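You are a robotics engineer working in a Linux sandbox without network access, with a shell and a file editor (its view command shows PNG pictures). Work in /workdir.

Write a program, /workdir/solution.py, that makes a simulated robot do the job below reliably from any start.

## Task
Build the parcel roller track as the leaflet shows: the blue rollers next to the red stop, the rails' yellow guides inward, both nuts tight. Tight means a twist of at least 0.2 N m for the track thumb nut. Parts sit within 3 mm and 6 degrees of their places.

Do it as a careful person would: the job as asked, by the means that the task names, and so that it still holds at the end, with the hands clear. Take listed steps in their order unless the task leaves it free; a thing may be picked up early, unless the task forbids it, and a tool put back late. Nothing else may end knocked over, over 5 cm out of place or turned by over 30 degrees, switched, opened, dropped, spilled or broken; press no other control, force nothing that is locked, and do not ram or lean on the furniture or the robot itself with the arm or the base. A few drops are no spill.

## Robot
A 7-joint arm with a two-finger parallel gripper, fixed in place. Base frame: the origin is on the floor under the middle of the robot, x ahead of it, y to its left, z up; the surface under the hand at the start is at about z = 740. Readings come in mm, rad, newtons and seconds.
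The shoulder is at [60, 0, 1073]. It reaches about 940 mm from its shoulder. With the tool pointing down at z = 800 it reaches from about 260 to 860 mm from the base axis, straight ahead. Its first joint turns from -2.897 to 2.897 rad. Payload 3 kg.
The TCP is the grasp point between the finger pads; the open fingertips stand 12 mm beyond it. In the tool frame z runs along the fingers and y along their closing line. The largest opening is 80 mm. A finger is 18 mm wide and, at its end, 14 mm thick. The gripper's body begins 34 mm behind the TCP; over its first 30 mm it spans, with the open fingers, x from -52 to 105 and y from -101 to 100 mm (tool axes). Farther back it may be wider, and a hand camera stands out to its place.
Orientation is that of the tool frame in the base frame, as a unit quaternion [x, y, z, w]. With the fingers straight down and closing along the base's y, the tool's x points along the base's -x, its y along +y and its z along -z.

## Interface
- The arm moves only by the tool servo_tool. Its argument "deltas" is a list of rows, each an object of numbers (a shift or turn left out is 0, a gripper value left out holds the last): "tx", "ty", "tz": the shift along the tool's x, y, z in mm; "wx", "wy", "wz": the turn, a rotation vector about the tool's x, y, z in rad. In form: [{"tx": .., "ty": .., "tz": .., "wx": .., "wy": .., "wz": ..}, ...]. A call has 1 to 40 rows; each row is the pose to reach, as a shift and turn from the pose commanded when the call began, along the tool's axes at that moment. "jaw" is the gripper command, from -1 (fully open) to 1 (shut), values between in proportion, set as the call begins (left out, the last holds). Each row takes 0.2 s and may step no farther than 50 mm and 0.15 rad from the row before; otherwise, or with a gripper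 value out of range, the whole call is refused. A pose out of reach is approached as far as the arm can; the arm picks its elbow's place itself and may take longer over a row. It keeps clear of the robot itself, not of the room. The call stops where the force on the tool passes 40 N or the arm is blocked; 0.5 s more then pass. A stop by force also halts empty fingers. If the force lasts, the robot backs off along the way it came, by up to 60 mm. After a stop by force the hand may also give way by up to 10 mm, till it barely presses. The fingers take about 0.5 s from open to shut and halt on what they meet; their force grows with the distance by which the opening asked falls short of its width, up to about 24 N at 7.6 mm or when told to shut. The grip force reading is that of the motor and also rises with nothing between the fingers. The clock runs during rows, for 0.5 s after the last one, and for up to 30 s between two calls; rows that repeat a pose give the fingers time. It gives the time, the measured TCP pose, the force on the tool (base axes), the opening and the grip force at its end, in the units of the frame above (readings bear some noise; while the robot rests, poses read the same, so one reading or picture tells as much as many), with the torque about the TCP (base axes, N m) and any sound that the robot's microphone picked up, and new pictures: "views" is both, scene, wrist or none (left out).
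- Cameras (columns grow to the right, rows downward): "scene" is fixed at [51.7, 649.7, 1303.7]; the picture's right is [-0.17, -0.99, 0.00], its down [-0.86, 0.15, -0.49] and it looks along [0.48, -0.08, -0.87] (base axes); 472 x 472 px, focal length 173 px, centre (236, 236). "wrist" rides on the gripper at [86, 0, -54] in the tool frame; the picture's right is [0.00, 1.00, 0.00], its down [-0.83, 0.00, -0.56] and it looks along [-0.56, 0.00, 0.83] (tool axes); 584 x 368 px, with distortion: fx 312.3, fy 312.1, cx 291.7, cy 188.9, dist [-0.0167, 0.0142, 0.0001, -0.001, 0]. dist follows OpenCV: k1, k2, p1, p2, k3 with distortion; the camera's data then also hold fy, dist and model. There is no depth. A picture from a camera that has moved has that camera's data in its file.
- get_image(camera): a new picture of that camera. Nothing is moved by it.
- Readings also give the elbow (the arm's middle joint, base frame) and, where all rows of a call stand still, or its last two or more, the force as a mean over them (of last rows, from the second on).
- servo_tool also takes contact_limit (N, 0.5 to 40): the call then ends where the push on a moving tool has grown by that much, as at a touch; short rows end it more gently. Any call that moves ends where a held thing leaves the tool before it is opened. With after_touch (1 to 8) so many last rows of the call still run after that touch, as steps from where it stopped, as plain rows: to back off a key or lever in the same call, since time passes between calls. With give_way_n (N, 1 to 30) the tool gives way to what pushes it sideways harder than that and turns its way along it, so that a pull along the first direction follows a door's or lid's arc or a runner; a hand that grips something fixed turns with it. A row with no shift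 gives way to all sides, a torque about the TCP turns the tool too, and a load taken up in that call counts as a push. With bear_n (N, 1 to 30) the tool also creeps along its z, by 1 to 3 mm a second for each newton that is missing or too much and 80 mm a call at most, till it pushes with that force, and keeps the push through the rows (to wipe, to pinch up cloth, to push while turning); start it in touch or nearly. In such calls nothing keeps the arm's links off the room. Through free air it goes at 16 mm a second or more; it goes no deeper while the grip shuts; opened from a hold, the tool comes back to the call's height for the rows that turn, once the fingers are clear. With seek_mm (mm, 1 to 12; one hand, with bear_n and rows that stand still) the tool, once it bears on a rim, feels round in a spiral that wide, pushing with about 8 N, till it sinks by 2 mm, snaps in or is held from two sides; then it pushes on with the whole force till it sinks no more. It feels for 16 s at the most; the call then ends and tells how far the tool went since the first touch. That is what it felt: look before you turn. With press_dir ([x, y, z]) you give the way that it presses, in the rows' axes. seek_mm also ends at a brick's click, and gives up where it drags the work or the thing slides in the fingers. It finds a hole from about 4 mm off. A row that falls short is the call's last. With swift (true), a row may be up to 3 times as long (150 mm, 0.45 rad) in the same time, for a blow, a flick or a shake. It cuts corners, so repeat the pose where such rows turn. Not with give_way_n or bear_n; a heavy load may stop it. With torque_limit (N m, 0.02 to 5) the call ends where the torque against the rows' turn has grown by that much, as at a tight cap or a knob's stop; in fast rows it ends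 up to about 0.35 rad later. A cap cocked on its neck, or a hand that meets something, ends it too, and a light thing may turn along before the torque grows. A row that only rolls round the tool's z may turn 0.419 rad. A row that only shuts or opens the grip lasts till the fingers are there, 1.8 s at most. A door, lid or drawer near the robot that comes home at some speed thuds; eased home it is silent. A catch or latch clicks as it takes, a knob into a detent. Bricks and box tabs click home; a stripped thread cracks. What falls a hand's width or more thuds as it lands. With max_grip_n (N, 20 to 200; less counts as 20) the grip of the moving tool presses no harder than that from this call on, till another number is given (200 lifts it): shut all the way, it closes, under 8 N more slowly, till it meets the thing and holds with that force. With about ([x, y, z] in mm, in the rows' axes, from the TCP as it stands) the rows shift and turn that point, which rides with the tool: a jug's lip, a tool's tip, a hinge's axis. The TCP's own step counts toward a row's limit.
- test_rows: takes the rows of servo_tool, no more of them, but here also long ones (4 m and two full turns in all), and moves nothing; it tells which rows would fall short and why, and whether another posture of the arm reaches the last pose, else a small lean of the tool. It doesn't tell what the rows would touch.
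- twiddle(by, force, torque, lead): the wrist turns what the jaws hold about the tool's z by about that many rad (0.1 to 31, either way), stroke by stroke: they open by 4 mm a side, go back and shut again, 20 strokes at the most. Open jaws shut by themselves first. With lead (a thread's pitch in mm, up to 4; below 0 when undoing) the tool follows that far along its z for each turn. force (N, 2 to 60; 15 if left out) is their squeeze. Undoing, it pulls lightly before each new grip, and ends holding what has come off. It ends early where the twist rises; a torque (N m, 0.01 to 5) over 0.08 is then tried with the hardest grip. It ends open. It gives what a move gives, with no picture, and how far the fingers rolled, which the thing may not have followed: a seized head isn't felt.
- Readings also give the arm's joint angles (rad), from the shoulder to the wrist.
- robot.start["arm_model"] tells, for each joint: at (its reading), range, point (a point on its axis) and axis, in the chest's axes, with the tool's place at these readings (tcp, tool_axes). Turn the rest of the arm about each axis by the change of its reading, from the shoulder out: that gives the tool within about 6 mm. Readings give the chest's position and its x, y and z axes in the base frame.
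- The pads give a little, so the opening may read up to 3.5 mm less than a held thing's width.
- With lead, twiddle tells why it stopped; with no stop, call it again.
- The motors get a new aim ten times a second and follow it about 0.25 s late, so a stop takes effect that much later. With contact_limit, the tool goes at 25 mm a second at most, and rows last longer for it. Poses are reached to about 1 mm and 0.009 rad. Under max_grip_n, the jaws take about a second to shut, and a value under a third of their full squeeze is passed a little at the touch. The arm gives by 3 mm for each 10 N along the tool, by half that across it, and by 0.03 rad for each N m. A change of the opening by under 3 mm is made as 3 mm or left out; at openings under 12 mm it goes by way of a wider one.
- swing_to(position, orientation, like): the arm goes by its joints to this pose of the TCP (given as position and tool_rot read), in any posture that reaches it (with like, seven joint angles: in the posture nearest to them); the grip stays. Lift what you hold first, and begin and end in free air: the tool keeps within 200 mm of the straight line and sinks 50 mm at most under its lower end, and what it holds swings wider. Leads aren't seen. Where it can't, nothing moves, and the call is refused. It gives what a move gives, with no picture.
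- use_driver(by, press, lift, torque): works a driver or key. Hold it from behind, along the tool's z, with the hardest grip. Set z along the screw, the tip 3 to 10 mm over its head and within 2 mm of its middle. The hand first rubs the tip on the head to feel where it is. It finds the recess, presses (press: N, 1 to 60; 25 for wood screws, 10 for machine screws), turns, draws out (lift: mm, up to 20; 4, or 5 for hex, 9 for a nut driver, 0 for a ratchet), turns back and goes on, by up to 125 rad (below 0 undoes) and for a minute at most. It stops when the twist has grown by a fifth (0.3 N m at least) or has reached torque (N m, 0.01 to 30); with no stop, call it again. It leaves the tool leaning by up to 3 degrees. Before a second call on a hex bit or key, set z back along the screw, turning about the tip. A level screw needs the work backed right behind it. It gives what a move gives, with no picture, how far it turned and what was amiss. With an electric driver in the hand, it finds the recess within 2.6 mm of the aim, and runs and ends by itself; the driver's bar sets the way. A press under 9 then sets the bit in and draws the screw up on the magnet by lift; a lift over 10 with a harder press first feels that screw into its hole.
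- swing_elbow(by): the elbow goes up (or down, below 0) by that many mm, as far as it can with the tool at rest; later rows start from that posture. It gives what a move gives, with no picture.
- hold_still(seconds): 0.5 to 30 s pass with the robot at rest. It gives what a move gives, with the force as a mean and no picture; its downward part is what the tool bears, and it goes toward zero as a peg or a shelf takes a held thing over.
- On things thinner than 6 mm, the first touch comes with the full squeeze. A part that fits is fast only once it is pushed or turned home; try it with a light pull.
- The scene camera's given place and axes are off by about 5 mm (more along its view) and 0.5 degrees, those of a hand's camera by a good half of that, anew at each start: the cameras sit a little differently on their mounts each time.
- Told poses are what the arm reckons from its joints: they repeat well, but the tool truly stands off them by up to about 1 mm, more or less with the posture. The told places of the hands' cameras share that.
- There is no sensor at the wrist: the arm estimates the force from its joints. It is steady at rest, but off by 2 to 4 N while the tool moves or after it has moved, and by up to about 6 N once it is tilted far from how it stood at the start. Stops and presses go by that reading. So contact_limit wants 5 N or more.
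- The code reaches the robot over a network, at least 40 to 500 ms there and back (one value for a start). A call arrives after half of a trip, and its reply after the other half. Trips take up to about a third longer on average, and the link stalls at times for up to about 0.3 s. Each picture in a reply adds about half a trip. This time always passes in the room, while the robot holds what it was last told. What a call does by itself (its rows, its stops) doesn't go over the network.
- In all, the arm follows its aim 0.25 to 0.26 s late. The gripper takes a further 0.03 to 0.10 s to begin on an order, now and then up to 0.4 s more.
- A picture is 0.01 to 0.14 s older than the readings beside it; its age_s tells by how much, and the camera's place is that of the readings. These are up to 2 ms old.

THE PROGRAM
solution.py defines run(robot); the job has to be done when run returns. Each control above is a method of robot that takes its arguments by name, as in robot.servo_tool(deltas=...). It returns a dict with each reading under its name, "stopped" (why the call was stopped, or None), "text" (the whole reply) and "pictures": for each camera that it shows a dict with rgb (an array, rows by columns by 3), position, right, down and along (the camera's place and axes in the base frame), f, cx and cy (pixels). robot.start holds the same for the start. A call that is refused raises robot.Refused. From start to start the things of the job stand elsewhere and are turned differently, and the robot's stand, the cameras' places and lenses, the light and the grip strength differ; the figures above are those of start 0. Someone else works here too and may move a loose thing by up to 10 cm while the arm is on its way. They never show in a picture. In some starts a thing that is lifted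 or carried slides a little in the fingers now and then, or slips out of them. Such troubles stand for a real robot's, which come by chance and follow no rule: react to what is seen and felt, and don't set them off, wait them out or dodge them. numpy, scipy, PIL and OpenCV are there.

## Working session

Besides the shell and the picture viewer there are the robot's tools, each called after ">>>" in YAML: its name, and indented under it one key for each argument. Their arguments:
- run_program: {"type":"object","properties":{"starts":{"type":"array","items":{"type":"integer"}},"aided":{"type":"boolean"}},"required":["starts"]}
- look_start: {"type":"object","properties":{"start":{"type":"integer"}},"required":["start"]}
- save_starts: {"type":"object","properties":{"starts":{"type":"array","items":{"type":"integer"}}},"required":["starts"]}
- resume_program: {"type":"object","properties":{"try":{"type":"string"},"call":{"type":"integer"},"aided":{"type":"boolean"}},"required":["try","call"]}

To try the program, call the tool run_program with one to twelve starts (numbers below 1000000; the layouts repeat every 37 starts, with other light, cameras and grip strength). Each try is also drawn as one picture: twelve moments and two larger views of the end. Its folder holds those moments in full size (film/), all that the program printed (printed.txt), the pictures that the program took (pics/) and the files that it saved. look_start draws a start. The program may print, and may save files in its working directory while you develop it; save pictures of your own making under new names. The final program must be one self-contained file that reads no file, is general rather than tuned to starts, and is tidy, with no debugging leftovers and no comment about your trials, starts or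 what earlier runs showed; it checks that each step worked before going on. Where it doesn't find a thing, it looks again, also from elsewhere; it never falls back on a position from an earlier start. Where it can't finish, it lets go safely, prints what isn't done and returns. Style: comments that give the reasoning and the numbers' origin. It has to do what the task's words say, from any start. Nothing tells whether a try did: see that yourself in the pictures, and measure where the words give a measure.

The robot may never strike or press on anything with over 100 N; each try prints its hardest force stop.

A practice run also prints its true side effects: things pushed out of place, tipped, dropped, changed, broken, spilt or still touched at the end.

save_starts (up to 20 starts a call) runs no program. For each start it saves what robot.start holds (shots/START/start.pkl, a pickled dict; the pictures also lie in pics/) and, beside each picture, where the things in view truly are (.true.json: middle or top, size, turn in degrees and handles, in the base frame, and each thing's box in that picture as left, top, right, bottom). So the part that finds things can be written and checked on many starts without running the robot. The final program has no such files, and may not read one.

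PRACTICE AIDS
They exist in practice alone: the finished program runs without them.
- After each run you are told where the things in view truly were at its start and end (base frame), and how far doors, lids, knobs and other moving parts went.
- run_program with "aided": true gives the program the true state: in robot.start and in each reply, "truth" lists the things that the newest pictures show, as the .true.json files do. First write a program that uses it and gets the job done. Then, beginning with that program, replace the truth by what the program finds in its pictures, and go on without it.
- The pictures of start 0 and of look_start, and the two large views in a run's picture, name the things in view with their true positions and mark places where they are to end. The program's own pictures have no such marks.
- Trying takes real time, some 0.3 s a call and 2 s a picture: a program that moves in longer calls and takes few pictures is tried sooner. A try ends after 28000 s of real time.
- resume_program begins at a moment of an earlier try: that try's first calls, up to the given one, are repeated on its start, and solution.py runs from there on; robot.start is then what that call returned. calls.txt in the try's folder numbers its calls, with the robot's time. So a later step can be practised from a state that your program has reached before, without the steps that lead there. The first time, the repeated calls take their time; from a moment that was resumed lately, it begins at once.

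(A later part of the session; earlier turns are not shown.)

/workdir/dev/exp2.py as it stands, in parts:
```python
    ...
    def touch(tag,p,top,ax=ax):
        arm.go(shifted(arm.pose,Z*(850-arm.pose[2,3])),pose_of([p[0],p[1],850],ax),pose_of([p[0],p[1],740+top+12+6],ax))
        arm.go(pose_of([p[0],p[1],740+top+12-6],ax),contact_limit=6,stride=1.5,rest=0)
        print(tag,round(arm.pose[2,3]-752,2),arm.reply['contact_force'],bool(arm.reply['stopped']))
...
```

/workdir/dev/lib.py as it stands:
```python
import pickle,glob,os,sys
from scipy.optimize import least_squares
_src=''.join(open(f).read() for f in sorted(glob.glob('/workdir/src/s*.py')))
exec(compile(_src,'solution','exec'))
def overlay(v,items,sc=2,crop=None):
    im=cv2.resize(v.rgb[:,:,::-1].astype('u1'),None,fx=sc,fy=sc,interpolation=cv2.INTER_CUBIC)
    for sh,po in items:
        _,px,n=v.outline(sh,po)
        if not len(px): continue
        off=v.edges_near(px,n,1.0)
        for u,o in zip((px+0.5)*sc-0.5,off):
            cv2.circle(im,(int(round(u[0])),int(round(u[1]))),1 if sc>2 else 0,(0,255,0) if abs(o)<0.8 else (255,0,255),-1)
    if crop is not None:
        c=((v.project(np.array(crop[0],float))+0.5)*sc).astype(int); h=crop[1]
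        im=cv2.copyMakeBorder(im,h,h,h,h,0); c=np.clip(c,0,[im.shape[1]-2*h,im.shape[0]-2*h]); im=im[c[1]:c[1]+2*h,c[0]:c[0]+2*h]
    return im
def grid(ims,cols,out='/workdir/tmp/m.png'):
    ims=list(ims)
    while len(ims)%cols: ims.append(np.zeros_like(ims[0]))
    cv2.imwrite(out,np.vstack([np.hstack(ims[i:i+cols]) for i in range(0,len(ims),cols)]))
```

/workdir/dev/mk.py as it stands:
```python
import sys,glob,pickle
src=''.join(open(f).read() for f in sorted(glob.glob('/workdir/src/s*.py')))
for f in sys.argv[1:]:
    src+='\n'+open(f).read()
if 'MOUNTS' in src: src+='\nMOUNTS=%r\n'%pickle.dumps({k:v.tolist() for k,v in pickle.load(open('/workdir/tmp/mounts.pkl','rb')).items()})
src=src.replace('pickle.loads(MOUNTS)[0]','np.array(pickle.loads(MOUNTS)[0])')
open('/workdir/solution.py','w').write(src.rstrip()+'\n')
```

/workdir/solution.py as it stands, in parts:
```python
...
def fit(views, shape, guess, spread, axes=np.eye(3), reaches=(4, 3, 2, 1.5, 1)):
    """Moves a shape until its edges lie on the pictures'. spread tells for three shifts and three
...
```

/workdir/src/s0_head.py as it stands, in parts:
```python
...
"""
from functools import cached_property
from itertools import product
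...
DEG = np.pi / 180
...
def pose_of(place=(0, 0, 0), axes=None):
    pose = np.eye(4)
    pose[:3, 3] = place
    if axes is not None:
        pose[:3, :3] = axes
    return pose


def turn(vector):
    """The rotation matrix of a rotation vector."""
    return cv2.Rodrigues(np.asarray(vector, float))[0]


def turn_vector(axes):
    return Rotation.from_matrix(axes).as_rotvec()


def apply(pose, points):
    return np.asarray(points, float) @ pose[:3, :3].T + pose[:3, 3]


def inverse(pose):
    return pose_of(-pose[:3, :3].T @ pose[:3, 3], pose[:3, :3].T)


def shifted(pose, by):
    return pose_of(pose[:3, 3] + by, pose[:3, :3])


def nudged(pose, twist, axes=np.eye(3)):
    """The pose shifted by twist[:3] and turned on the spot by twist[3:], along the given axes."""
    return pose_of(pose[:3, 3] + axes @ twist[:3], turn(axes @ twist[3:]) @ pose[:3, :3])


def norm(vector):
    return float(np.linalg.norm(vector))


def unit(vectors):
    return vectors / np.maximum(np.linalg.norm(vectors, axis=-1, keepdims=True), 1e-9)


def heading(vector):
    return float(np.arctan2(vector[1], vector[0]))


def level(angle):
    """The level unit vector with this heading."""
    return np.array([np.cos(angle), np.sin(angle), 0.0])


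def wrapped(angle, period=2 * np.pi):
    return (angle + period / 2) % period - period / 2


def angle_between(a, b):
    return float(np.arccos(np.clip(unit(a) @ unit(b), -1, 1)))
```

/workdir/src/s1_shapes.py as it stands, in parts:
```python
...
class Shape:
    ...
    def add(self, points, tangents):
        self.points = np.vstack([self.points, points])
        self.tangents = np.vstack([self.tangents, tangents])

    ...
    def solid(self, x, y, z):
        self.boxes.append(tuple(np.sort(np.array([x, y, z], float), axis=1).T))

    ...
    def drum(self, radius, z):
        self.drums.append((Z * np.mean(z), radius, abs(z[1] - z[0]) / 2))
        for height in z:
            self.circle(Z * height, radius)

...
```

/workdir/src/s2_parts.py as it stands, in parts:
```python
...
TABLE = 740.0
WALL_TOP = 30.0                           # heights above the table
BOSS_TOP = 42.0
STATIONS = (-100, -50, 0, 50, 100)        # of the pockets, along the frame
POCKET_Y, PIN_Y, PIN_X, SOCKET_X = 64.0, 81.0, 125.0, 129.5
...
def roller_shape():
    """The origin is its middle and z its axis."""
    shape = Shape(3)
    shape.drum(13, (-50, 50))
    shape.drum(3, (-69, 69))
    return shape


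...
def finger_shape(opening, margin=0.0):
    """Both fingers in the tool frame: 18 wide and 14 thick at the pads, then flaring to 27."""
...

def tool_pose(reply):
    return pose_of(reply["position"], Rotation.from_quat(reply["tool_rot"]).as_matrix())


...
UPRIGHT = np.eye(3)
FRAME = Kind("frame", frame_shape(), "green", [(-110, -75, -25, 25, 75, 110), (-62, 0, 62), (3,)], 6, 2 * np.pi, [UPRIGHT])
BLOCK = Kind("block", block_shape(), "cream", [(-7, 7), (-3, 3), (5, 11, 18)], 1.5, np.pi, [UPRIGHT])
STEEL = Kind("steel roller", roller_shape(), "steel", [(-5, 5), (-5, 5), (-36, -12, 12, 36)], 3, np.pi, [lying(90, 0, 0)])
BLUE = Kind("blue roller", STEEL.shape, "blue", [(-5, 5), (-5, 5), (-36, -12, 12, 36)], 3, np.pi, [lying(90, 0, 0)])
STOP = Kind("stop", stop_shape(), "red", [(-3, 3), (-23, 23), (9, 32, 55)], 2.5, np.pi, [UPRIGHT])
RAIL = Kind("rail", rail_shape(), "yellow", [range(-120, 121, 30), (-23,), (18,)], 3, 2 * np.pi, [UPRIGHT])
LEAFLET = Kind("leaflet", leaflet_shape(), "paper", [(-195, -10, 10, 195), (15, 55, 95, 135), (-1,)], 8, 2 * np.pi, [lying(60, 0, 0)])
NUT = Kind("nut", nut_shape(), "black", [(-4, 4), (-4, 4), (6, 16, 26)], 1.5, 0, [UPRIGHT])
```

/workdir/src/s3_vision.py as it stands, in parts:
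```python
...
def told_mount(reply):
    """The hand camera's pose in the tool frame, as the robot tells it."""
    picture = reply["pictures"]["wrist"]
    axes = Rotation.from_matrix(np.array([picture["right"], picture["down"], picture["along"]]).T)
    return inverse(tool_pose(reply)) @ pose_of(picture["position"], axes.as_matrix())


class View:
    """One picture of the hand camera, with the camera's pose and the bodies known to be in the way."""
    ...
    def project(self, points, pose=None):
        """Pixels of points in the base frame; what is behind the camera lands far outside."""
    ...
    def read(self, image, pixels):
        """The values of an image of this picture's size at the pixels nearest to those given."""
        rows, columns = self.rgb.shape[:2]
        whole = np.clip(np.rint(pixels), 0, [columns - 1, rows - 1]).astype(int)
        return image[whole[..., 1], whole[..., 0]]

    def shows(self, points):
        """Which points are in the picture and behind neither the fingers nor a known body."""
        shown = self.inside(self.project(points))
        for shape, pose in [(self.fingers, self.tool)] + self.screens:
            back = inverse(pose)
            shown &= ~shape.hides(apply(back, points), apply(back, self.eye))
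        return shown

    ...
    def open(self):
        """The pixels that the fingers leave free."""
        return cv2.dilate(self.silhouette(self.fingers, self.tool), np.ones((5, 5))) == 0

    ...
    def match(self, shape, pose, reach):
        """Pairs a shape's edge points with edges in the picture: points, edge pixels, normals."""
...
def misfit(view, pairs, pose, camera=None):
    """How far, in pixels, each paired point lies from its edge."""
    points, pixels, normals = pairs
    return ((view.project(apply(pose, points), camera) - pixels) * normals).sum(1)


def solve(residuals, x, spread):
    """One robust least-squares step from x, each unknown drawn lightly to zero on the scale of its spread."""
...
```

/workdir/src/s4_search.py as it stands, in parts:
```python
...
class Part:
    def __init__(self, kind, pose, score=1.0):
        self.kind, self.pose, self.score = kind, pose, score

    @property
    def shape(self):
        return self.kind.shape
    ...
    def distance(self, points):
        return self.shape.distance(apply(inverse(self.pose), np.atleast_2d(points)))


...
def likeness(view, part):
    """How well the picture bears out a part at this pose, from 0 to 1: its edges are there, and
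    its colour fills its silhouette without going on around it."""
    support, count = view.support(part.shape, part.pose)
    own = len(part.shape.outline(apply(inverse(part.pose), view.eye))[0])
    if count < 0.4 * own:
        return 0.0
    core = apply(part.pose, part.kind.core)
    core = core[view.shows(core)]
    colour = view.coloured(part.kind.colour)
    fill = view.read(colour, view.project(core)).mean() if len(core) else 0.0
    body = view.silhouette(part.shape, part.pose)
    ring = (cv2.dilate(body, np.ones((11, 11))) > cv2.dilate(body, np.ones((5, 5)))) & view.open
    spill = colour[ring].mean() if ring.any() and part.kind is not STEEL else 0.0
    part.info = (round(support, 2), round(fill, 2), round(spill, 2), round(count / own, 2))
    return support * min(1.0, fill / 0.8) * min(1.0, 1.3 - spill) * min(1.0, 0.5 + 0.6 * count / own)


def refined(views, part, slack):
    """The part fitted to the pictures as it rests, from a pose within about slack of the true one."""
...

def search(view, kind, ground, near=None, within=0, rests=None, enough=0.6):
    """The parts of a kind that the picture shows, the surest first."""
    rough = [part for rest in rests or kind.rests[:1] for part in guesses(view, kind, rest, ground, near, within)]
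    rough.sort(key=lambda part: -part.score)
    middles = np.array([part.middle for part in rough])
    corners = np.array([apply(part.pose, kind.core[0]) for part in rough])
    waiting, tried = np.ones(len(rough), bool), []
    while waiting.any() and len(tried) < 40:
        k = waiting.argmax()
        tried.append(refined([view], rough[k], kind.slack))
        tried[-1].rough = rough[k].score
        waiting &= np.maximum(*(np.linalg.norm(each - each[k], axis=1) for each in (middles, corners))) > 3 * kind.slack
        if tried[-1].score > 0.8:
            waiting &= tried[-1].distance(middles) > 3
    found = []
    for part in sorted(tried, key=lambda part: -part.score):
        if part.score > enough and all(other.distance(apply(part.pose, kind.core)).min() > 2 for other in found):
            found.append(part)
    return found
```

```bash
cd /workdir && python - <<'E'
s=open('src/s2_parts.py').read()
s=s.replace('''    shape.drum(13, (-50, 50))
    shape.drum(3, (-69, 69))''','''    for radius, half in ((13, 48.1), (12.7, 50.1), (2.9, 68.8)):      # tube, black end caps, axle
        shape.drum(radius, (-half, half))''')
s=s.replace('''def tool_pose(reply)''','''@cache
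def hand_shape(opening):
    shape = finger_shape(opening)
    shape.solid((-21, 21), (-100, 100), (-46, -36))           # the palm: it touches things 37 behind the TCP
    shape.solid((-32, 32), (-104, 104), (-130, -46))
    shape.solid((-53, -28), (-19, 19), (-82, -43))            # a box on one side
    shape.solid((28, 113), (-16, 16), (-100, -48))            # the camera on the other
    shape.drum(55, (-300, -100))                              # the wrist
    return shape


def tool_pose(reply)''')
open('src/s2_parts.py','w').write(s)
s=open('src/s0_head.py').read().replace("from functools import cached_property","from functools import cache, cached_property")
open('src/s0_head.py','w').write(s)
s=open('src/s4_search.py').read()
s=s.replace('''        self.kind, self.pose, self.score = kind, pose, score
''','''        self.kind, self.pose, self.score = kind, pose, score
        self.sightings = 1
        self.misses = []                  # (grip, place) of tries that came to nothing
''').replace("    part.info = (round(support, 2), round(fill, 2), round(spill, 2), round(count / own, 2))\n","    part.info = (round(support, 2), round(fill, 2), round(spill, 2), round(count / own, 2))  #D\n").replace("        tried[-1].rough = rough[k].score\n","        tried[-1].rough = rough[k].score  #D\n").replace("enough=0.6","enough=0.68")
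open('src/s4_search.py','w').write(s)
E
cat > src/s5_arm.py <<'E'
# ---------------------------------------------------------------- the arm

class Trouble(Exception):
    """A step went wrong in a way that another try may mend."""


DOWN = np.diag([-1.0, 1.0, -1.0])         # fingers down, the camera looking along +x


def facing(yaw, pitch=0.0):
    """Tool axes with the camera looking along this heading; pitch raises the view."""
    return turn(Z * yaw) @ turn(-Y * pitch) @ DOWN


def backed(tool, by):
    return shifted(tool, -tool[:3, 2] * by)


class Arm:
    """Moves the tool through poses in the base frame and keeps the latest readings."""

    def __init__(self, robot):
        self.robot = robot
        self.reply = robot.start
        self.shoulder = np.add(robot.start["chest position"], robot.start["arm_model"]["point"][1])

    @property
    def pose(self):
        return tool_pose(self.reply)

    @property
    def width(self):
        return self.reply["width"]

    def bearing(self, place):
        return heading(place - self.shoulder)

    def split(self, pose):
        """A pose as seven numbers that can be blended: place, lean and yaw. The yaw is counted
        the way the last joint can turn: from 119 degrees right of the arm's bearing to 209 left."""
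        lean = unit(np.array([pose[1, 2], -pose[0, 2], 0])) * angle_between(-Z, pose[:3, 2])
        yaw = heading(-turn(-lean) @ pose[:3, 0])
        middle = self.bearing(pose[:3, 3]) + 45 * DEG
        return np.r_[pose[:3, 3], lean, middle + wrapped(yaw - middle)]

    def strain(self, pose):
        """How awkward a pose is for the arm: about 1 for a lean of 15 degrees, infinite out of reach."""
        lean = angle_between(-Z, pose[:3, 2])
        # The last joint lies 210 behind the TCP and 88 aside of the wrist, which gets 719 from the shoulder.
        outward = pose[:3, 3] - 210 * pose[:3, 2] - self.shoulder
        stretch = norm(outward - 88 * unit(outward - (outward @ pose[:3, 2]) * pose[:3, 2]))
        if lean > 50 * DEG or stretch > 714:
            return np.inf
        yaw = (self.split(pose)[6] - self.bearing(pose[:3, 3])) / DEG
        return ((lean / (15 * DEG)) ** 2 + (max(0, stretch - 702) / 8) ** 2
                + abs(yaw) / 300 + (max(0, abs(yaw - 45) - 150) / 10) ** 2)

    def between(self, start, goal, stride=45.0):
        """Poses from start to goal in steps that the servo takes (50 mm and 0.15 rad at most)."""
        a, b = self.split(start), self.split(goal)
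        count = int(np.ceil(max(norm((b - a)[:3]) / stride, norm((b - a)[3:]) / 0.12, 1e-3)))
        blends = (a + (b - a) * k / count for k in range(1, count + 1))
        return [pose_of(each[:3], turn(each[3:6]) @ facing(each[6])) for each in blends]

    def servo(self, poses, opening=None, **options):
        """One call through these poses. Returns why it was stopped, or None."""
        back = inverse(self.pose)
        steps = [np.r_[step[:3, 3], turn_vector(step[:3, :3])] for step in (back @ pose for pose in poses)]
        rows = [dict(zip(("tx", "ty", "tz", "wx", "wy", "wz"), map(float, step))) for step in steps]
        if opening is not None:
            options["jaw"] = float(np.clip(1 - opening / 40, -1, 1))
        self.reply = self.robot.servo_tool(deltas=rows, **options)
        if self.reply["stopped"] or "reach" in self.reply["text"]: note("   stop:", self.reply["stopped"], [l for l in self.reply["text"].split("\n") if "reach" in l or "sound" in l or "heard" in l])  #D
        return self.reply["stopped"]

    def go(self, *goals, stride=45.0, picture=False, **options):
        """Straight through the goals, in calls of under half a turn. Returns why it was stopped, or None."""
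        for _ in range(12):
            poses, ends = [], []
            for goal in goals:
                poses += self.between(poses[-1] if poses else self.pose, goal, stride)
                ends.append(len(poses))
            if len(poses) <= 24:
                break
            stopped = self.servo(poses[:22], **options)
            if stopped:
                return stopped
            goals = [goal for goal, end in zip(goals, ends) if end > 22]
        if picture:                       # the arm lags by 0.25 s and a picture by 0.14 s: let it come to rest
            return self.servo(poses[:24] + poses[:24][-1:], views="wrist", **options)
        return self.servo(poses[:24], **options)

    def move(self, *goals, **options):
        """The same through free air, where the tool has to arrive."""
        stopped = self.go(*goals, **options)
        off = inverse(goals[-1]) @ self.pose
        if stopped or norm(off[:3, 3]) > 5 or norm(turn_vector(off[:3, :3])) > 3 * DEG:
            raise Trouble(stopped or "the arm fell short of a pose")

    def settle(self, goal, tolerance):
        """The joints stick by up to a millimetre; repeat the correction until the tool is this close sideways."""
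        for _ in range(8):
            off = goal[:3, 3] - self.pose[:3, 3]
            twist = norm(turn_vector(goal[:3, :3] @ self.pose[:3, :3].T))
            if norm(off[:2]) < tolerance and abs(off[2]) < 1.5 and twist < tolerance * DEG:
                return
            self.move(goal)

    def jaws(self, opening, **options):
        return self.servo([self.pose], opening=opening, **options)


E
cat > src/s6_grips.py <<'E'
# ---------------------------------------------------------------- grips and seats

class Grip:
    def __init__(self, pose, width, cost):
        self.pose, self.width, self.cost = pose, width, cost      # the tool's pose in the part's coordinates

    @property
    def opening(self):
        """3.5 mm to spare on each side; to under 12 mm the jaws would go by way of a wider opening."""
        return max(self.width + 7, 13)


def pinches(kind, closing, width, anchors, cost=0.0, top=Z):
    """The grips that close along one axis of a part, coming from all around that axis in steps of
    15 degrees. Each anchor is a point for the pads to cover, how far the tips pass it, and a cost."""
    grips = []
    for (anchor, past, extra), step, flip in product(anchors, range(24), (1, -1)):
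        y, z = flip * closing, turn(closing * step * 15 * DEG) @ -top
        tool = pose_of(anchor - z * (12 - past), np.c_[np.cross(y, z), y, z])
        if apply(inverse(tool), np.vstack(kind.shape.hulls))[:, 2].min() > -30 or kind in (STEEL, BLUE, RAIL):
            grips.append(Grip(tool, width, cost + extra))         # clear of the palm
    return grips


@cache
def grips_of(kind):
    if kind is BLOCK:                     # 8 deep leaves the tips 4 over the wall; 6 lifts the palm over the stop
        anchors = [((0, 0, 18), 4, 0), ((0, 0, 19), 3, 0.7)]
        return (pinches(kind, X, 20, anchors + [((0, y, 18), 4, 1.5) for y in (-4, 4)])
                + pinches(kind, Y, 12, anchors, cost=1.2))
    if kind in (STEEL, BLUE):             # 6 past the axis keeps the tips over the socket
        anchors = [((0, 0, z), past, (z / 10) ** 2 + (6 - past) / 2) for z in (0, -12, 12) for past in (6, 4)]
        return [grip for spin in np.arange(-20, 21, 5) * DEG
                for grip in pinches(kind, level(spin), 26, anchors, top=level(spin + 90 * DEG))]
    if kind is STOP:                      # 13 deep keeps the tips over the blue roller
        return (pinches(kind, X, 14, [((0, 0, 55), 6, 0), ((0, -15, 55), 6, 1.5), ((0, 15, 55), 6, 1.5)])
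                + pinches(kind, Y, 60, [((0, 0, 55), 6, 0)], cost=1))
    if kind is RAIL:                      # by the guide, just beside the stud, the tips over the rollers
        return pinches(kind, Y, 4, [((x, -23, 16.6), 6, 0) for x in (-16, 16)])
    return [grip for spin in np.arange(0, 180, 15) * DEG      # the nut by its head
            for grip in pinches(kind, level(spin), 27, [((0, 0, 26), 4, 0)])]


@cache
def twins(kind):
    """The turns of a part that leave it as it was."""
    if kind in (STEEL, BLUE):
        return [pose_of(axes=turn(Y * flip) @ turn(Z * spin * DEG)) for flip in (0, np.pi) for spin in range(-20, 21, 5)]
    count = {RAIL: 1, NUT: 24}.get(kind, 2)
    return [pose_of(axes=turn(Z * 2 * np.pi * k / count)) for k in range(count)]


class Seat:
    """Where a part belongs, in the frame's coordinates, and from how far above that it may meet something."""

    def __init__(self, name, kind, place, entry, axes=UPRIGHT):
        self.name, self.kind, self.pose, self.entry = name, kind, pose_of(place, axes), entry


def leaflet_steps():
    """The seats in the leaflet's order. The middle pockets and the near rail allow the
    fewest grips, so within their steps they come first, while the choice of parts is widest."""
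    walls = (("far", 1), ("near", -1))
    seats = [Seat(f"block at {x} in the {wall} wall", BLOCK, (x, side * POCKET_Y, 20), 10)
             for wall, side in walls for x in sorted(STATIONS, key=abs)]
    seats += [Seat(f"{kind.name} at {x}", kind, (x, 0, 37), 8, kind.rests[0])
              for kind, x in zip([STEEL] * 3 + [BLUE] * 2, STATIONS)]
    seats += [Seat("red stop", STOP, (SOCKET_X, 0, 6), 22)]
    seats += [Seat(f"{wall} rail", RAIL, (0, side * PIN_Y, BOSS_TOP), 16, turn(Z * (1 - side) * np.pi / 2))
              for wall, side in walls[::-1]]
    return seats + [Seat(f"{wall} nut", NUT, (0, side * PIN_Y, BOSS_TOP + 4), 12) for wall, side in walls]


E
cat > src/s7_table.py <<'E'
# ---------------------------------------------------------------- what is where

class Bench:
    """Keeps track of the things on the table, and takes the hand about between them."""

    def __init__(self, arm, seats):
        self.arm = arm
        self.mount = told_mount(arm.robot.start)
        self.tint = None
        self.frame = self.leaflet = None
        self.wanted = Counter(seat.kind for seat in seats)        # parts that are not yet in their seats
        self.loose = []
        self.fitted = []                  # (part, its pose in the frame's coordinates)
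        self.held = None                  # the part in the fingers ...
        self.hold = None                  # ... and its pose in the tool frame
        self.next_spot = 0

    def bodies(self, but=()):
        for part, place in self.fitted:
            part.pose = self.frame.pose @ place
        if self.held:
            self.held.pose = self.arm.pose @ self.hold
        known = [self.frame, self.leaflet, self.held] + [part for part, _ in self.fitted] + self.loose
        return [part for part in known if part and part not in but]

    def ground(self, places):
        """The height of what a thing at these places would rest on: table, frame floor or wall."""
        if not self.frame:
            return np.full(len(places), TABLE)
        x, y, _ = np.abs(apply(inverse(self.frame.pose), places)).T
        return TABLE + np.select([(x > 141.5) | (y > 88), y < 53.4], [0, 6], WALL_TOP)

    # ---- moving

    def room(self, tool, opening, but=(), floor=TABLE):
        """The least gap between the hand at this pose and the table or a known body."""
        hand, back = hand_shape(round(opening)), inverse(tool)
        gap = apply(tool, np.vstack(hand.hulls))[:, 2].min() - floor
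        for body in self.bodies(but=(*but, self.held)):
            if norm(body.middle - tool[:3, 3]) < body.kind.radius + 250:
                points = apply(back @ body.pose, body.shape.skin)
                points = points[(np.abs(points - (30, 0, -140)) < (100, 120, 170)).all(1)]
                gap = min(gap, hand.distance(points).min(initial=np.inf))
        return gap

    def travel(self, goal, **options):
        """Up, across above everything on the table, and down; by a detour if the leaflet is in the way."""
        arm, here = self.arm, self.arm.pose
        opening = max(arm.width, options.get("opening", 0))
        load = np.vstack(hand_shape(round(opening)).hulls)
        if self.held:
            load = np.vstack([load, apply(self.hold, np.vstack(self.held.shape.hulls))])
        tops = [apply(body.pose, np.vstack(body.shape.hulls))[:, 2].max() for body in self.bodies((self.leaflet, self.held))]
        hang = max(-(load @ pose[2, :3]).min() for pose in [here] + arm.between(here, goal))
        height = max([TABLE + 62] + tops) + 12 + hang     # the stop is 62 tall, even before it has been seen
        ends = [shifted(pose, Z * max(0, height - pose[2, 3])) for pose in (here, goal)]
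        for inward in (0, 40, 80, 160):
            turning = [shifted(end, -level(arm.bearing(end[:3, 3])) * inward) for end in ends if inward]
            route = [ends[0], *turning, ends[1]]
            way = [pose for a, b in zip(route, route[1:]) for pose in arm.between(a, b, 25)][:-1]
            others = self.bodies(but=[self.leaflet])
            if all(self.room(pose, opening, others) > 6 and arm.strain(pose) < np.inf for pose in way):
                break
        route = [pose for pose, other in zip(route, [here] + route) if not np.allclose(pose, other)]
        arm.move(*route, *([] if route and np.allclose(route[-1], goal) else [goal]), **options)

    # ---- looking

    def view(self):
        return View(self.arm.reply, self.mount, self.tint)

    def screened(self, view, *but):
        view.screens = [(body.shape, body.pose) for body in self.bodies(but)]
        return view

    def look(self, target, distance, aside=0.0, pitch=0.0):
        """A picture centred on a place, from the robot's side of it or so far round to the left."""
        for back_off in range(0, 300, 30):
            axes = facing(self.arm.bearing(target) + aside, pitch)
            camera = axes @ self.mount[:3, :]
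            tool = pose_of(target - camera[:, 2] * distance - camera[:, 3], axes)
            tool = shifted(tool, -level(self.arm.bearing(target)) * back_off)
            if self.arm.strain(tool) < 6 and self.room(tool, 80) > 20:
                break
        self.travel(tool, picture=True, opening=80)
        return self.view()

    def find_frame(self):
        """Sweeps the table from high up, to both sides of where the hand starts."""
        start = self.arm.bearing(self.arm.pose[:3, 3])
        for aside, radius in [(a, 430) for a in (0, 35, 70, -35, -70)] + [(a, 340) for a in (-52, -17, 17, 52, 90)]:
            yaw = start + aside * DEG
            tool = pose_of(self.arm.shoulder * (1, 1, 0) + level(yaw) * radius + Z * (TABLE + 290), facing(yaw, 8 * DEG))
            self.arm.move(tool, picture=True, opening=80)
            view = self.view()
            for frame in search(view, FRAME, self.ground, enough=0.35)[:1]:
                note("frame?", frame.middle, frame.score, frame.info)  #D
                if self.calibrate(frame):
                    return True
        return False

    def calibrate(self, frame):
        """The camera sits up to 7 mm off its told place. Pictures of the frame from four sides
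        agree only with the true mount, so the mount and the frame's pose are solved together."""
        views = [self.look(frame.middle, 260, aside * DEG, pitch * DEG)
                 for aside, pitch in ((-60, 0), (0, -12), (65, 0), (130, -8))]
        told = self.mount

        def unknowns(x):
            return nudged(told, x[:6]), nudged(frame.pose, np.r_[x[6:8], 0, 0, 0, x[8]])

        def residuals(x):
            mount, pose = unknowns(x)
            return np.concatenate([misfit(view, each, pose, view.tool @ mount) for view, each in zip(views, pairs)])

        x = np.zeros(9)
        for reach in (10, 8, 6, 5, 4, 3, 2, 1.5, 1, 1):
            mount, pose = unknowns(x)
            for view in views:
                view.pose = view.tool @ mount
            pairs = [view.match(frame.shape, pose, reach) for view in views]
            x = solve(residuals, x, np.array([3, 3, 3, 0.01, 0.01, 0.01, 5, 5, 0.03]))
        mount, pose = unknowns(x)
        note("calibrated", x, [view.support(frame.shape, pose) for view in views], pose[:3, 3], heading(pose[:3, 0]) / DEG)  #D
        if np.mean([view.support(frame.shape, pose)[0] for view in views]) < 0.68:
            return False
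        self.mount, self.frame = mount, Part(FRAME, pose)
        # Most of what lies round the frame is bare table: that gives the colour that all others are counted from.
        ring = apply(pose, [level(angle) * (200, 140, 0) for angle in np.arange(0, 2 * np.pi, 0.02)])
        tones = [view.read(view.tones, view.project(ring[self.screened(view).shows(ring)])) for view in views]
        self.tint = np.median(np.vstack(tones), axis=0)[:2]
        note("tint", self.tint)  #D
        return True

    def find_leaflet(self):
        """It stands close behind the frame, so the hand has to know of it."""
        for aside in (5, 20, -10):
            yaw = self.arm.bearing(self.frame.middle) + aside * DEG
            self.travel(pose_of(self.frame.middle - level(yaw) * 220 + Z * 280, facing(yaw, 25 * DEG)), picture=True)
            found = search(self.screened(self.view()), LEAFLET, lambda places: np.full(len(places), TABLE + 1),
                           self.frame.middle, 500, enough=0.55)
            note("leaflet", [(apply(inverse(self.frame.pose), p.pose[:3, 3]), p.score, p.info) for p in found])  #D
            if found:
                self.leaflet = found[0]
                return

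    def missing(self):
        seen = Counter(part.kind for part in self.loose)
        return list(self.wanted - seen)

    def review(self, view, kinds=(), near=None, within=0):
        """Brings the loose parts up to date with a picture, and searches it for more of some kinds.
        Returns the parts that were plainly not where they had been."""
        gone = []
        for part in list(self.loose):
            in_sight = self.screened(view, part).shows(apply(part.pose, part.kind.core)).mean()
            away = norm(part.middle - view.eye)
            if in_sight < 0.4 or away > 420:
                continue
            again = refined([view], part, 1.5)
            if again.score > 0.6:
                part.sightings += 1
                if again.score * 300 / away > part.score or norm(again.middle - part.middle) > 1.5 and again.score > 0.75:
                    part.pose, part.score = again.pose, again.score * 300 / away
            elif in_sight > 0.9 and again.score < 0.5:
                gone.append(part)
                self.loose.remove(part)
                note("  gone", part.kind.name, part.middle, again.score, getattr(again, "info", None))  #D
        for kind in kinds:
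            self.screened(view, *(part for part in self.loose if part.kind is kind))
            for part in search(view, kind, self.ground, near, within):
                core = apply(part.pose, kind.core)
                if all(body.distance(core).min() > 1 for body in self.bodies()) and norm((part.middle - self.arm.shoulder)[:2]) < 950:
                    part.score *= 300 / norm(part.middle - view.eye)
                    self.loose.append(part)
                    note("  new", kind.name, part.middle, heading(part.pose[:3, 0]) / DEG, part.info)  #D
        return gone

    def spots(self):
        """Places to search from: rings round the frame, as far as they can be seen, each from three sides."""
        places = [apply(self.frame.pose, level(angle * DEG) * radius)
                  for radius in (270, 440) for angle in (20, -30, -90, -160, 160, 70)]
        return [(place, aside * DEG) for aside in (0, 60, -60) for place in places
                if 330 < norm((place - self.arm.shoulder)[:2]) < 900]

    def look_on(self):
        """Searches the next spot for whatever is missing."""
        spots = self.spots()
        place, aside = spots[self.next_spot % len(spots)]
        self.next_spot += 1
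        self.review(self.look(place, 310, aside, -8 * DEG), self.missing())

    def survey(self):
        while self.missing() and self.next_spot < 9:
            self.look_on()
        note("survey", self.next_spot, Counter(p.kind.name for p in self.loose))  #D


E
cat > src/s8_job.py <<'E'
# ---------------------------------------------------------------- the job

HOVER = 45.0                              # from here the camera has a part in the middle of its picture


class Fitter:
    """Takes parts from the table and puts them into their seats."""

    def __init__(self, arm, bench):
        self.arm, self.bench = arm, bench

    def choose(self, parts, targets):
        """The cheapest (part, grip, target) with room for the hand at both ends, or None."""
        arm, bench = self.arm, self.bench
        picks = [(grip.cost + arm.strain(part.pose @ grip.pose) + 3 * part.misses.count(grip) + len(part.misses) / 2,
                  part, grip) for part in parts for grip in grips_of(part.kind)]
        best, least = None, np.inf
        for cost, part, grip in sorted(picks, key=lambda pick: pick[0]):
            if cost >= least:
                break
            cost += crowding(self.room_to_pick(part, grip))
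            ends = [(arm.strain(target @ grip.pose), target) for target in targets] if cost < least else []
            for strain, target in sorted(ends, key=lambda end: end[0]):
                if cost + strain >= least:
                    break
                gap = min(bench.room(shifted(target @ grip.pose, Z * up), grip.opening, [part]) for up in (0, 15))
                if cost + strain + crowding(gap + 1) < least:
                    best, least = (part, grip, target), cost + strain + crowding(gap + 1)
        if best: note(f"  plan cost {least:.2f}", best[0].middle, "width", best[1].width, "lean", angle_between(-Z, (best[0].pose @ best[1].pose)[:3, 2]) / DEG, "yaws", [round((arm.split(p @ best[1].pose)[6] - arm.bearing(p[:3, 3])) / DEG) for p in (best[0].pose, best[2])], "room", self.room_to_pick(*best[:2]))  #D
        return best

    def room_to_pick(self, part, grip):
        floor = apply(part.pose, np.vstack(part.shape.hulls))[:, 2].min() - 1
        gap = np.inf
        for back in (0, 15, HOVER):
            gap = min(gap, self.bench.room(backed(part.pose @ grip.pose, back), grip.opening, [part], floor))
            if gap < 0:
                break
        return gap

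    def pick(self, part, grip):
        arm, bench = self.arm, self.bench
        before = part.middle
        part.misses.append(grip)
        bench.travel(backed(part.pose @ grip.pose, HOVER), opening=grip.opening, picture=True)
        # Someone may have moved it, or put another beside it, while the arm was on its way.
        part.score = 0
        gone = bench.review(bench.view(), {BLOCK, *bench.missing()} & set(+bench.wanted), before, 150)
        note("  hover", part.middle - before, part.score, gone and "GONE")  #D
        if part in gone:
            bench.review(bench.look(before, 280), bench.missing())
            raise Trouble("the part is no longer where it was")
        if crowding(self.room_to_pick(part, grip) + 0.5) == np.inf:
            raise Trouble("there is no room for the fingers")
        tool = part.pose @ grip.pose
        arm.move(backed(tool, 16))
        arm.settle(backed(tool, 16), 0.7)
        if arm.go(tool, contact_limit=7) and norm(arm.pose[:3, 3] - tool[:3, 3]) > 2:
            raise Trouble("a finger met something beside the part")
        arm.jaws(0)
        note("  shut", arm.width, arm.reply["grasp_force"], apply(inverse(tool), arm.pose[:3, 3]))  #D
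        if not grip.width - 4 < arm.width < grip.width + 2:
            arm.jaws(grip.opening)
            raise Trouble("the fingers did not close on the part")
        # The pads centre the part and square it; along their faces it stays as it stood.
        drift = inverse(arm.pose) @ tool
        bench.hold = pose_of(drift[:3, 3] * (1, 0, 1), turn(turn_vector(drift[:3, :3]) * Y)) @ inverse(grip.pose)
        bench.held = part
        bench.loose.remove(part)

    def check_hold(self, view):
        """Fits the part as it sits in the fingers, where it may have slid."""
        bench, part, tool = self.bench, self.bench.held, self.arm.pose
        bench.screened(view, *bench.bodies())
        best = None
        for slide in (0, 2.5, 5, 8, 12):
            guess = shifted(tool @ bench.hold, -Z * slide)
            pose = fit([view], part.shape, guess, (1, 0.1, 1, 0.003, 0.03, 0.006), tool[:3, :3], (6, 4, 3, 2, 1.5, 1))
            support = view.support(part.shape, pose)[0]
            if best is None or support > best[0] + 0.05:
                best = support, pose
            if support > 0.75:
                break
        d = best[1] @ inverse(tool @ bench.hold); note("  in hand", tool[:3, :3].T @ (best[1][:3, 3] - (tool @ bench.hold)[:3, 3]), tool[:3, :3].T @ turn_vector(d[:3, :3]) / DEG, best[0])  #D
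        if best[0] > 0.5:
            bench.hold = inverse(tool) @ best[1]

    def check_frame(self, view):
        """Fits the frame in the same picture as the part, so that the arm's own error drops out."""
        bench, frame = self.bench, self.bench.frame
        pose = fit([bench.screened(view, frame)], frame.shape, frame.pose, (1, 1, 1, 0, 0, 0.01))
        note("  frame", apply(inverse(frame.pose), pose[:3, 3]), (heading(pose[:3, 0]) - heading(frame.pose[:3, 0])) / DEG, view.support(frame.shape, pose))  #D
        if view.support(frame.shape, pose)[0] > 0.6:
            frame.pose = pose

    def place(self, seat, place, grip):
        arm, bench = self.arm, self.bench

        def tool_at(height):
            return shifted(bench.frame.pose @ place @ inverse(bench.hold), Z * height)

        bench.travel(tool_at(seat.entry + 8), picture=True)
        view = bench.view()
        self.check_hold(view)
        self.check_frame(view)
        arm.settle(tool_at(seat.entry + 2), 0.35)
        note("  settled", apply(inverse(tool_at(seat.entry + 2)), arm.pose[:3, 3]))  #D
        arm.go(shifted(arm.pose, -Z * (seat.entry + 6)), contact_limit=12, stride=5)
        note("  down", apply(inverse(tool_at(0)), arm.pose[:3, 3]), arm.reply["contact_force"])  #D
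        if seat.kind is NUT: nut_probe(self, tool_at)  #D
        part, bench.held = bench.held, None
        arm.jaws(grip.opening)
        arm.move(shifted(arm.pose, Z * 40), picture=True)
        view = bench.screened(bench.view())
        pose = fit([view], part.shape, bench.frame.pose @ place, (0.3, 0.3, 2, 0.01, 0.01, 0.01))
        note("  placed", apply(inverse(bench.frame.pose), pose[:3, 3]) - place[:3, 3], view.support(part.shape, pose))  #D
        bench.fitted.append((part, place))
        bench.wanted[seat.kind] -= 1

    def fill(self, seat):
        bench = self.bench
        for _ in range(6):
            try:
                parts = [part for part in bench.loose if part.kind is seat.kind]
                plan = self.choose(parts, [bench.frame.pose @ seat.pose @ twin for twin in twins(seat.kind)])
                if plan is None:
                    bench.look_on()
                    continue
                part, grip, target = plan
                place = inverse(bench.frame.pose) @ target
                self.pick(part, grip)
                self.place(seat, place, grip)
                return True
            except Trouble as trouble:
                print(f"{seat.name}: {trouble}")
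                if bench.held: return False  #D
        return False


def crowding(gap):
    """The cost of a narrow gap beside the hand; under 1 mm it would touch."""
    return np.inf if gap < 1 else 3 / gap if gap < 10 else 0.3


def run(robot):
    seats = leaflet_steps()
    arm = Arm(robot)
    bench = Bench(arm, seats)
    fitter = Fitter(arm, bench)
    bench.find_frame()
    bench.find_leaflet()
    bench.survey()
    for seat in seats:
        note(seat.name, arm.reply["time_s"], round(time.process_time()))  #D
        if not fitter.fill(seat):
            break
E
sed -i 's/^from functools import/from collections import Counter\nfrom functools import/' src/s0_head.py
cat > dev/devlog.py <<'E'
import time, pickle
def _fmt(x):
    if isinstance(x,np.ndarray): return '['+' '.join(f'{v:.2f}' for v in x.ravel())+']'
    if isinstance(x,(float,np.floating)): return f'{x:.2f}'
    if isinstance(x,(list,tuple)): return '('+' '.join(map(_fmt,x))+')'
    return str(x)
def note(*a): print(*map(_fmt,a))
_view=Bench.view; _n=[0]
def _saving(self):
    r=dict(self.arm.reply); _n[0]+=1
    pickle.dump(dict(reply=r,mount=self.mount,tint=self.tint,bodies=[(b.kind.name,b.pose) for b in self.bodies()]),open(f'p{_n[0]:03d}.pkl','wb'))
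    print(f'  [p{_n[0]}]')
    return _view(self)
Bench.view=_saving
def nut_probe(self,tool_at):
    arm=self.arm
    for k in range(3):
        q=arm.reply['joint angles'][6]
        arm.reply=arm.robot.twiddle(by=25,force=15,torque=0.35,lead=1.0)
        print(arm.reply['text']); note('q7',q,apply(inverse(tool_at(0)),arm.pose[:3,3]))
        if 'no stop' not in arm.reply['text'] and k>0: break
E
python dev/mk.py dev/devlog.py && python -c "import solution"
```

```text
(no output)
```

>>> run_program:
  starts: [0]

```text
start 0: the program ran to its end; ended at 100 s after 38 calls; force stops 0; side effects: track block is still touched; picture: runs/013_start0/film.png
truly, at the start (base frame, mm): track frame middle [350.0, 570.0, 769.0], turned -43.0 degrees; bearing block middle [310.0, 284.0, 751.0], turned -42.0 degrees; bearing block middle [383.0, 243.0, 751.0], turned -43.0 degrees; bearing block middle [546.0, 221.0, 751.0], turned -63.0 degrees; bearing block middle [335.0, 368.0, 751.0], turned -68.0 degrees; bearing block middle [414.0, 321.0, 751.0], turned -24.0 degrees; bearing block middle [403.0, 211.0, 751.0], turned -54.0 degrees; bearing block middle [505.0, 432.0, 751.0], turned -35.0 degrees; bearing block middle [532.0, 394.0, 751.0], turned -53.0 degrees; bearing block middle [565.0, 427.0, 751.0], turned -65.0 degrees; bearing block middle [429.0, 370.0, 751.0], turned -38.0 degrees; steel roller middle [124.0, 719.0, 759.0], turned 40.0 degrees; steel roller middle [167.0, 755.0, 759.0], turned 40.0 degrees; steel roller middle [253.0, 827.0, 759.0], turned 40.0 degrees; blue brake roller middle [81.0, 683.0, 759.0], turned 40.0 degrees; blue brake roller middle [210.0, 791.0, 759.0], turned 40.0 degrees
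truly, at the end (base frame, mm): track frame middle [350.0, 570.0, 769.0], turned -43.0 degrees; bearing block middle [395.0, 617.0, 770.0], turned -43.0 degrees; bearing block middle [394.0, 619.0, 792.0], turned -43.0 degrees; bearing block middle [335.0, 368.0, 751.0], turned -68.0 degrees; bearing block middle [414.0, 321.0, 751.0], turned -24.0 degrees; steel roller middle [124.0, 719.0, 759.0], turned 40.0 degrees; steel roller middle [167.0, 755.0, 759.0], turned 40.0 degrees; steel roller middle [253.0, 827.0, 759.0], turned 40.0 degrees; blue brake roller middle [81.0, 683.0, 759.0], turned 40.0 degrees; blue brake roller middle [210.0, 791.0, 759.0], turned 40.0 degrees; guide rail middle [180.0, 449.0, 751.0], turned -52.0 degrees; guide rail middle [237.0, 500.0, 751.0], turned -45.0 degrees; track thumb nut middle [529.0, 625.0, 756.0], turned -31.0 degrees; track leaflet middle [482.0, 860.0, 873.0], turned -45.0 degrees; ribbed board middle [167.0, 755.0, 745.0], turned -50.0 degrees
  [p2]
  [p3]
  [p4]
  [p5]
calibrated [-0.89 -0.84 0.03 -0.00 -0.00 -0.01 0.84 3.21 0.01] ((0.63 455) (0.71 470) (0.84 496) (0.75 462)) [350.03 570.71 740.00] -42.89
tint [-0.07 -0.10]
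  [p6]
leaflet (([-35.70 574.76 6.10] 0.85 (1.00 0.86 0.45 0.82)) ([-160.04 569.82 6.10] 0.75 (0.88 0.88 0.45 1.00)) ([-103.61 205.05 6.10] 0.71 (0.71 1.00 0.01 0.91)))
  [p7]
  new block [505.12 432.20 751.33] 146.11 (0.89 1.00 0.00 1.00)
  new block [565.83 426.95 751.33] 116.10 (0.86 1.00 0.00 1.00)
  new block [532.86 394.36 751.33] 127.40 (0.80 1.00 0.00 1.00)
  new stop [522.64 339.69 772.00] 48.35 (0.97 1.00 0.00 1.00)
  new nut [528.30 626.54 756.00] 0.00 (0.88 1.00 0.04 1.00)
  new nut [584.21 360.34 756.00] 0.00 (0.86 1.00 0.00 1.00)
  [p8]
  new block [413.69 321.31 751.33] 154.27 (0.83 1.00 0.00 1.00)
  new block [334.42 367.87 751.33] 111.71 (0.83 1.00 0.00 1.00)
  new block [383.14 243.61 751.33] 132.75 (0.73 1.00 0.00 1.00)
  new block [546.73 221.71 751.33] 116.80 (0.73 1.00 0.00 1.00)
  new block [403.25 210.99 751.33] 126.09 (0.73 1.00 0.00 1.00)
  [p9]
  new block [428.57 371.17 751.33] 142.33 (0.81 1.00 0.00 1.00)
  new block [310.02 285.22 751.33] 139.66 (0.77 1.00 0.00 1.00)
  new rail [167.65 440.73 758.00] -52.04 (0.93 1.00 0.00 1.00)
  new rail [225.02 491.18 758.00] -44.58 (0.74 1.00 0.00 0.98)
  [p10]
  new steel roller [166.79 755.12 761.37] 40.39 (0.70 1.00 0.00 1.00)
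  new blue roller [211.41 794.96 757.54] 40.79 (0.77 1.00 0.00 0.78)
  [p11]
  new blue roller [81.80 683.26 758.14] 40.54 (0.77 1.00 0.00 0.79)
  [p12]
  [p13]
  [p14]
  [p15]
  new steel roller [124.25 720.68 759.24] 40.46 (0.89 1.00 0.00 1.00)
survey 9 Counter({'block': 10, 'nut': 2, 'rail': 2, 'steel roller': 2, 'blue roller': 2, 'stop': 1})
block at 0 in the far wall 65.20 27
  plan cost 0.95 [309.65 282.86 751.33] width 20 lean 0.00 yaws (0 -15) room 15.00
  [p16]
  hover [0.00 0.00 0.00] 0 ()
  shut 19.20 23.90 [0.34 0.30 -0.10]
  [p17]
  in hand [0.89 -0.28 1.70] [0.04 2.59 -0.33] 0.77
  frame [1.17 -0.17 -0.20] -0.01 (0.98 176)
  settled [0.63 -0.25 -0.23]
  down [0.81 -0.03 -0.74] (-2.50 -3.40 9.30)
block at 0 in the far wall: the arm fell short of a pose
  plan cost 0.96 [545.40 220.90 751.33] width 20 lean 0.00 yaws (3 -14) room 10.00
  [p18]
  hover [1.08 -0.37 0.00] 1.92 ()
  shut 19.20 23.90 [0.67 -0.03 -0.30]
  [p19]
  in hand [1.12 -0.21 -0.69] [0.11 0.61 0.12] 0.72
  frame [-0.11 -0.09 0.18] 0.10 (0.92 180)
block at 0 in the far wall: the arm fell short of a pose
```

```bash
cd /workdir && cat >> dev/lib.py <<'E'
KINDS={k.name:k for k in (FRAME,BLOCK,STEEL,BLUE,STOP,RAIL,NUT,LEAFLET)}
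def load(run,n):
    d=pickle.load(open(glob.glob(f'/workdir/runs/{run}*/p{n:03d}.pkl')[0],'rb'))
    v=View(d['reply'],d['mount'],d['tint']); v.bodies=[Part(KINDS[k],p) for k,p in d['bodies']]; v.reply=d['reply']
    return v
E
cat > dev/show.py <<'E'
exec(open('/workdir/dev/lib.py').read())
run,sc,cols=sys.argv[1],float(sys.argv[2]),int(sys.argv[3]); ims=[]
for n in sys.argv[4:]:
    v=load(run,int(n)); im=overlay(v,[(b.shape,b.pose) for b in v.bodies],sc); cv2.putText(im,n,(3,16),0,0.6,(0,0,255),2); ims.append(im)
grid(ims,cols)
E
python dev/show.py 013 0.9 3 1 6 7 8 10 11 13 14 15
```

```text
(no output)
```

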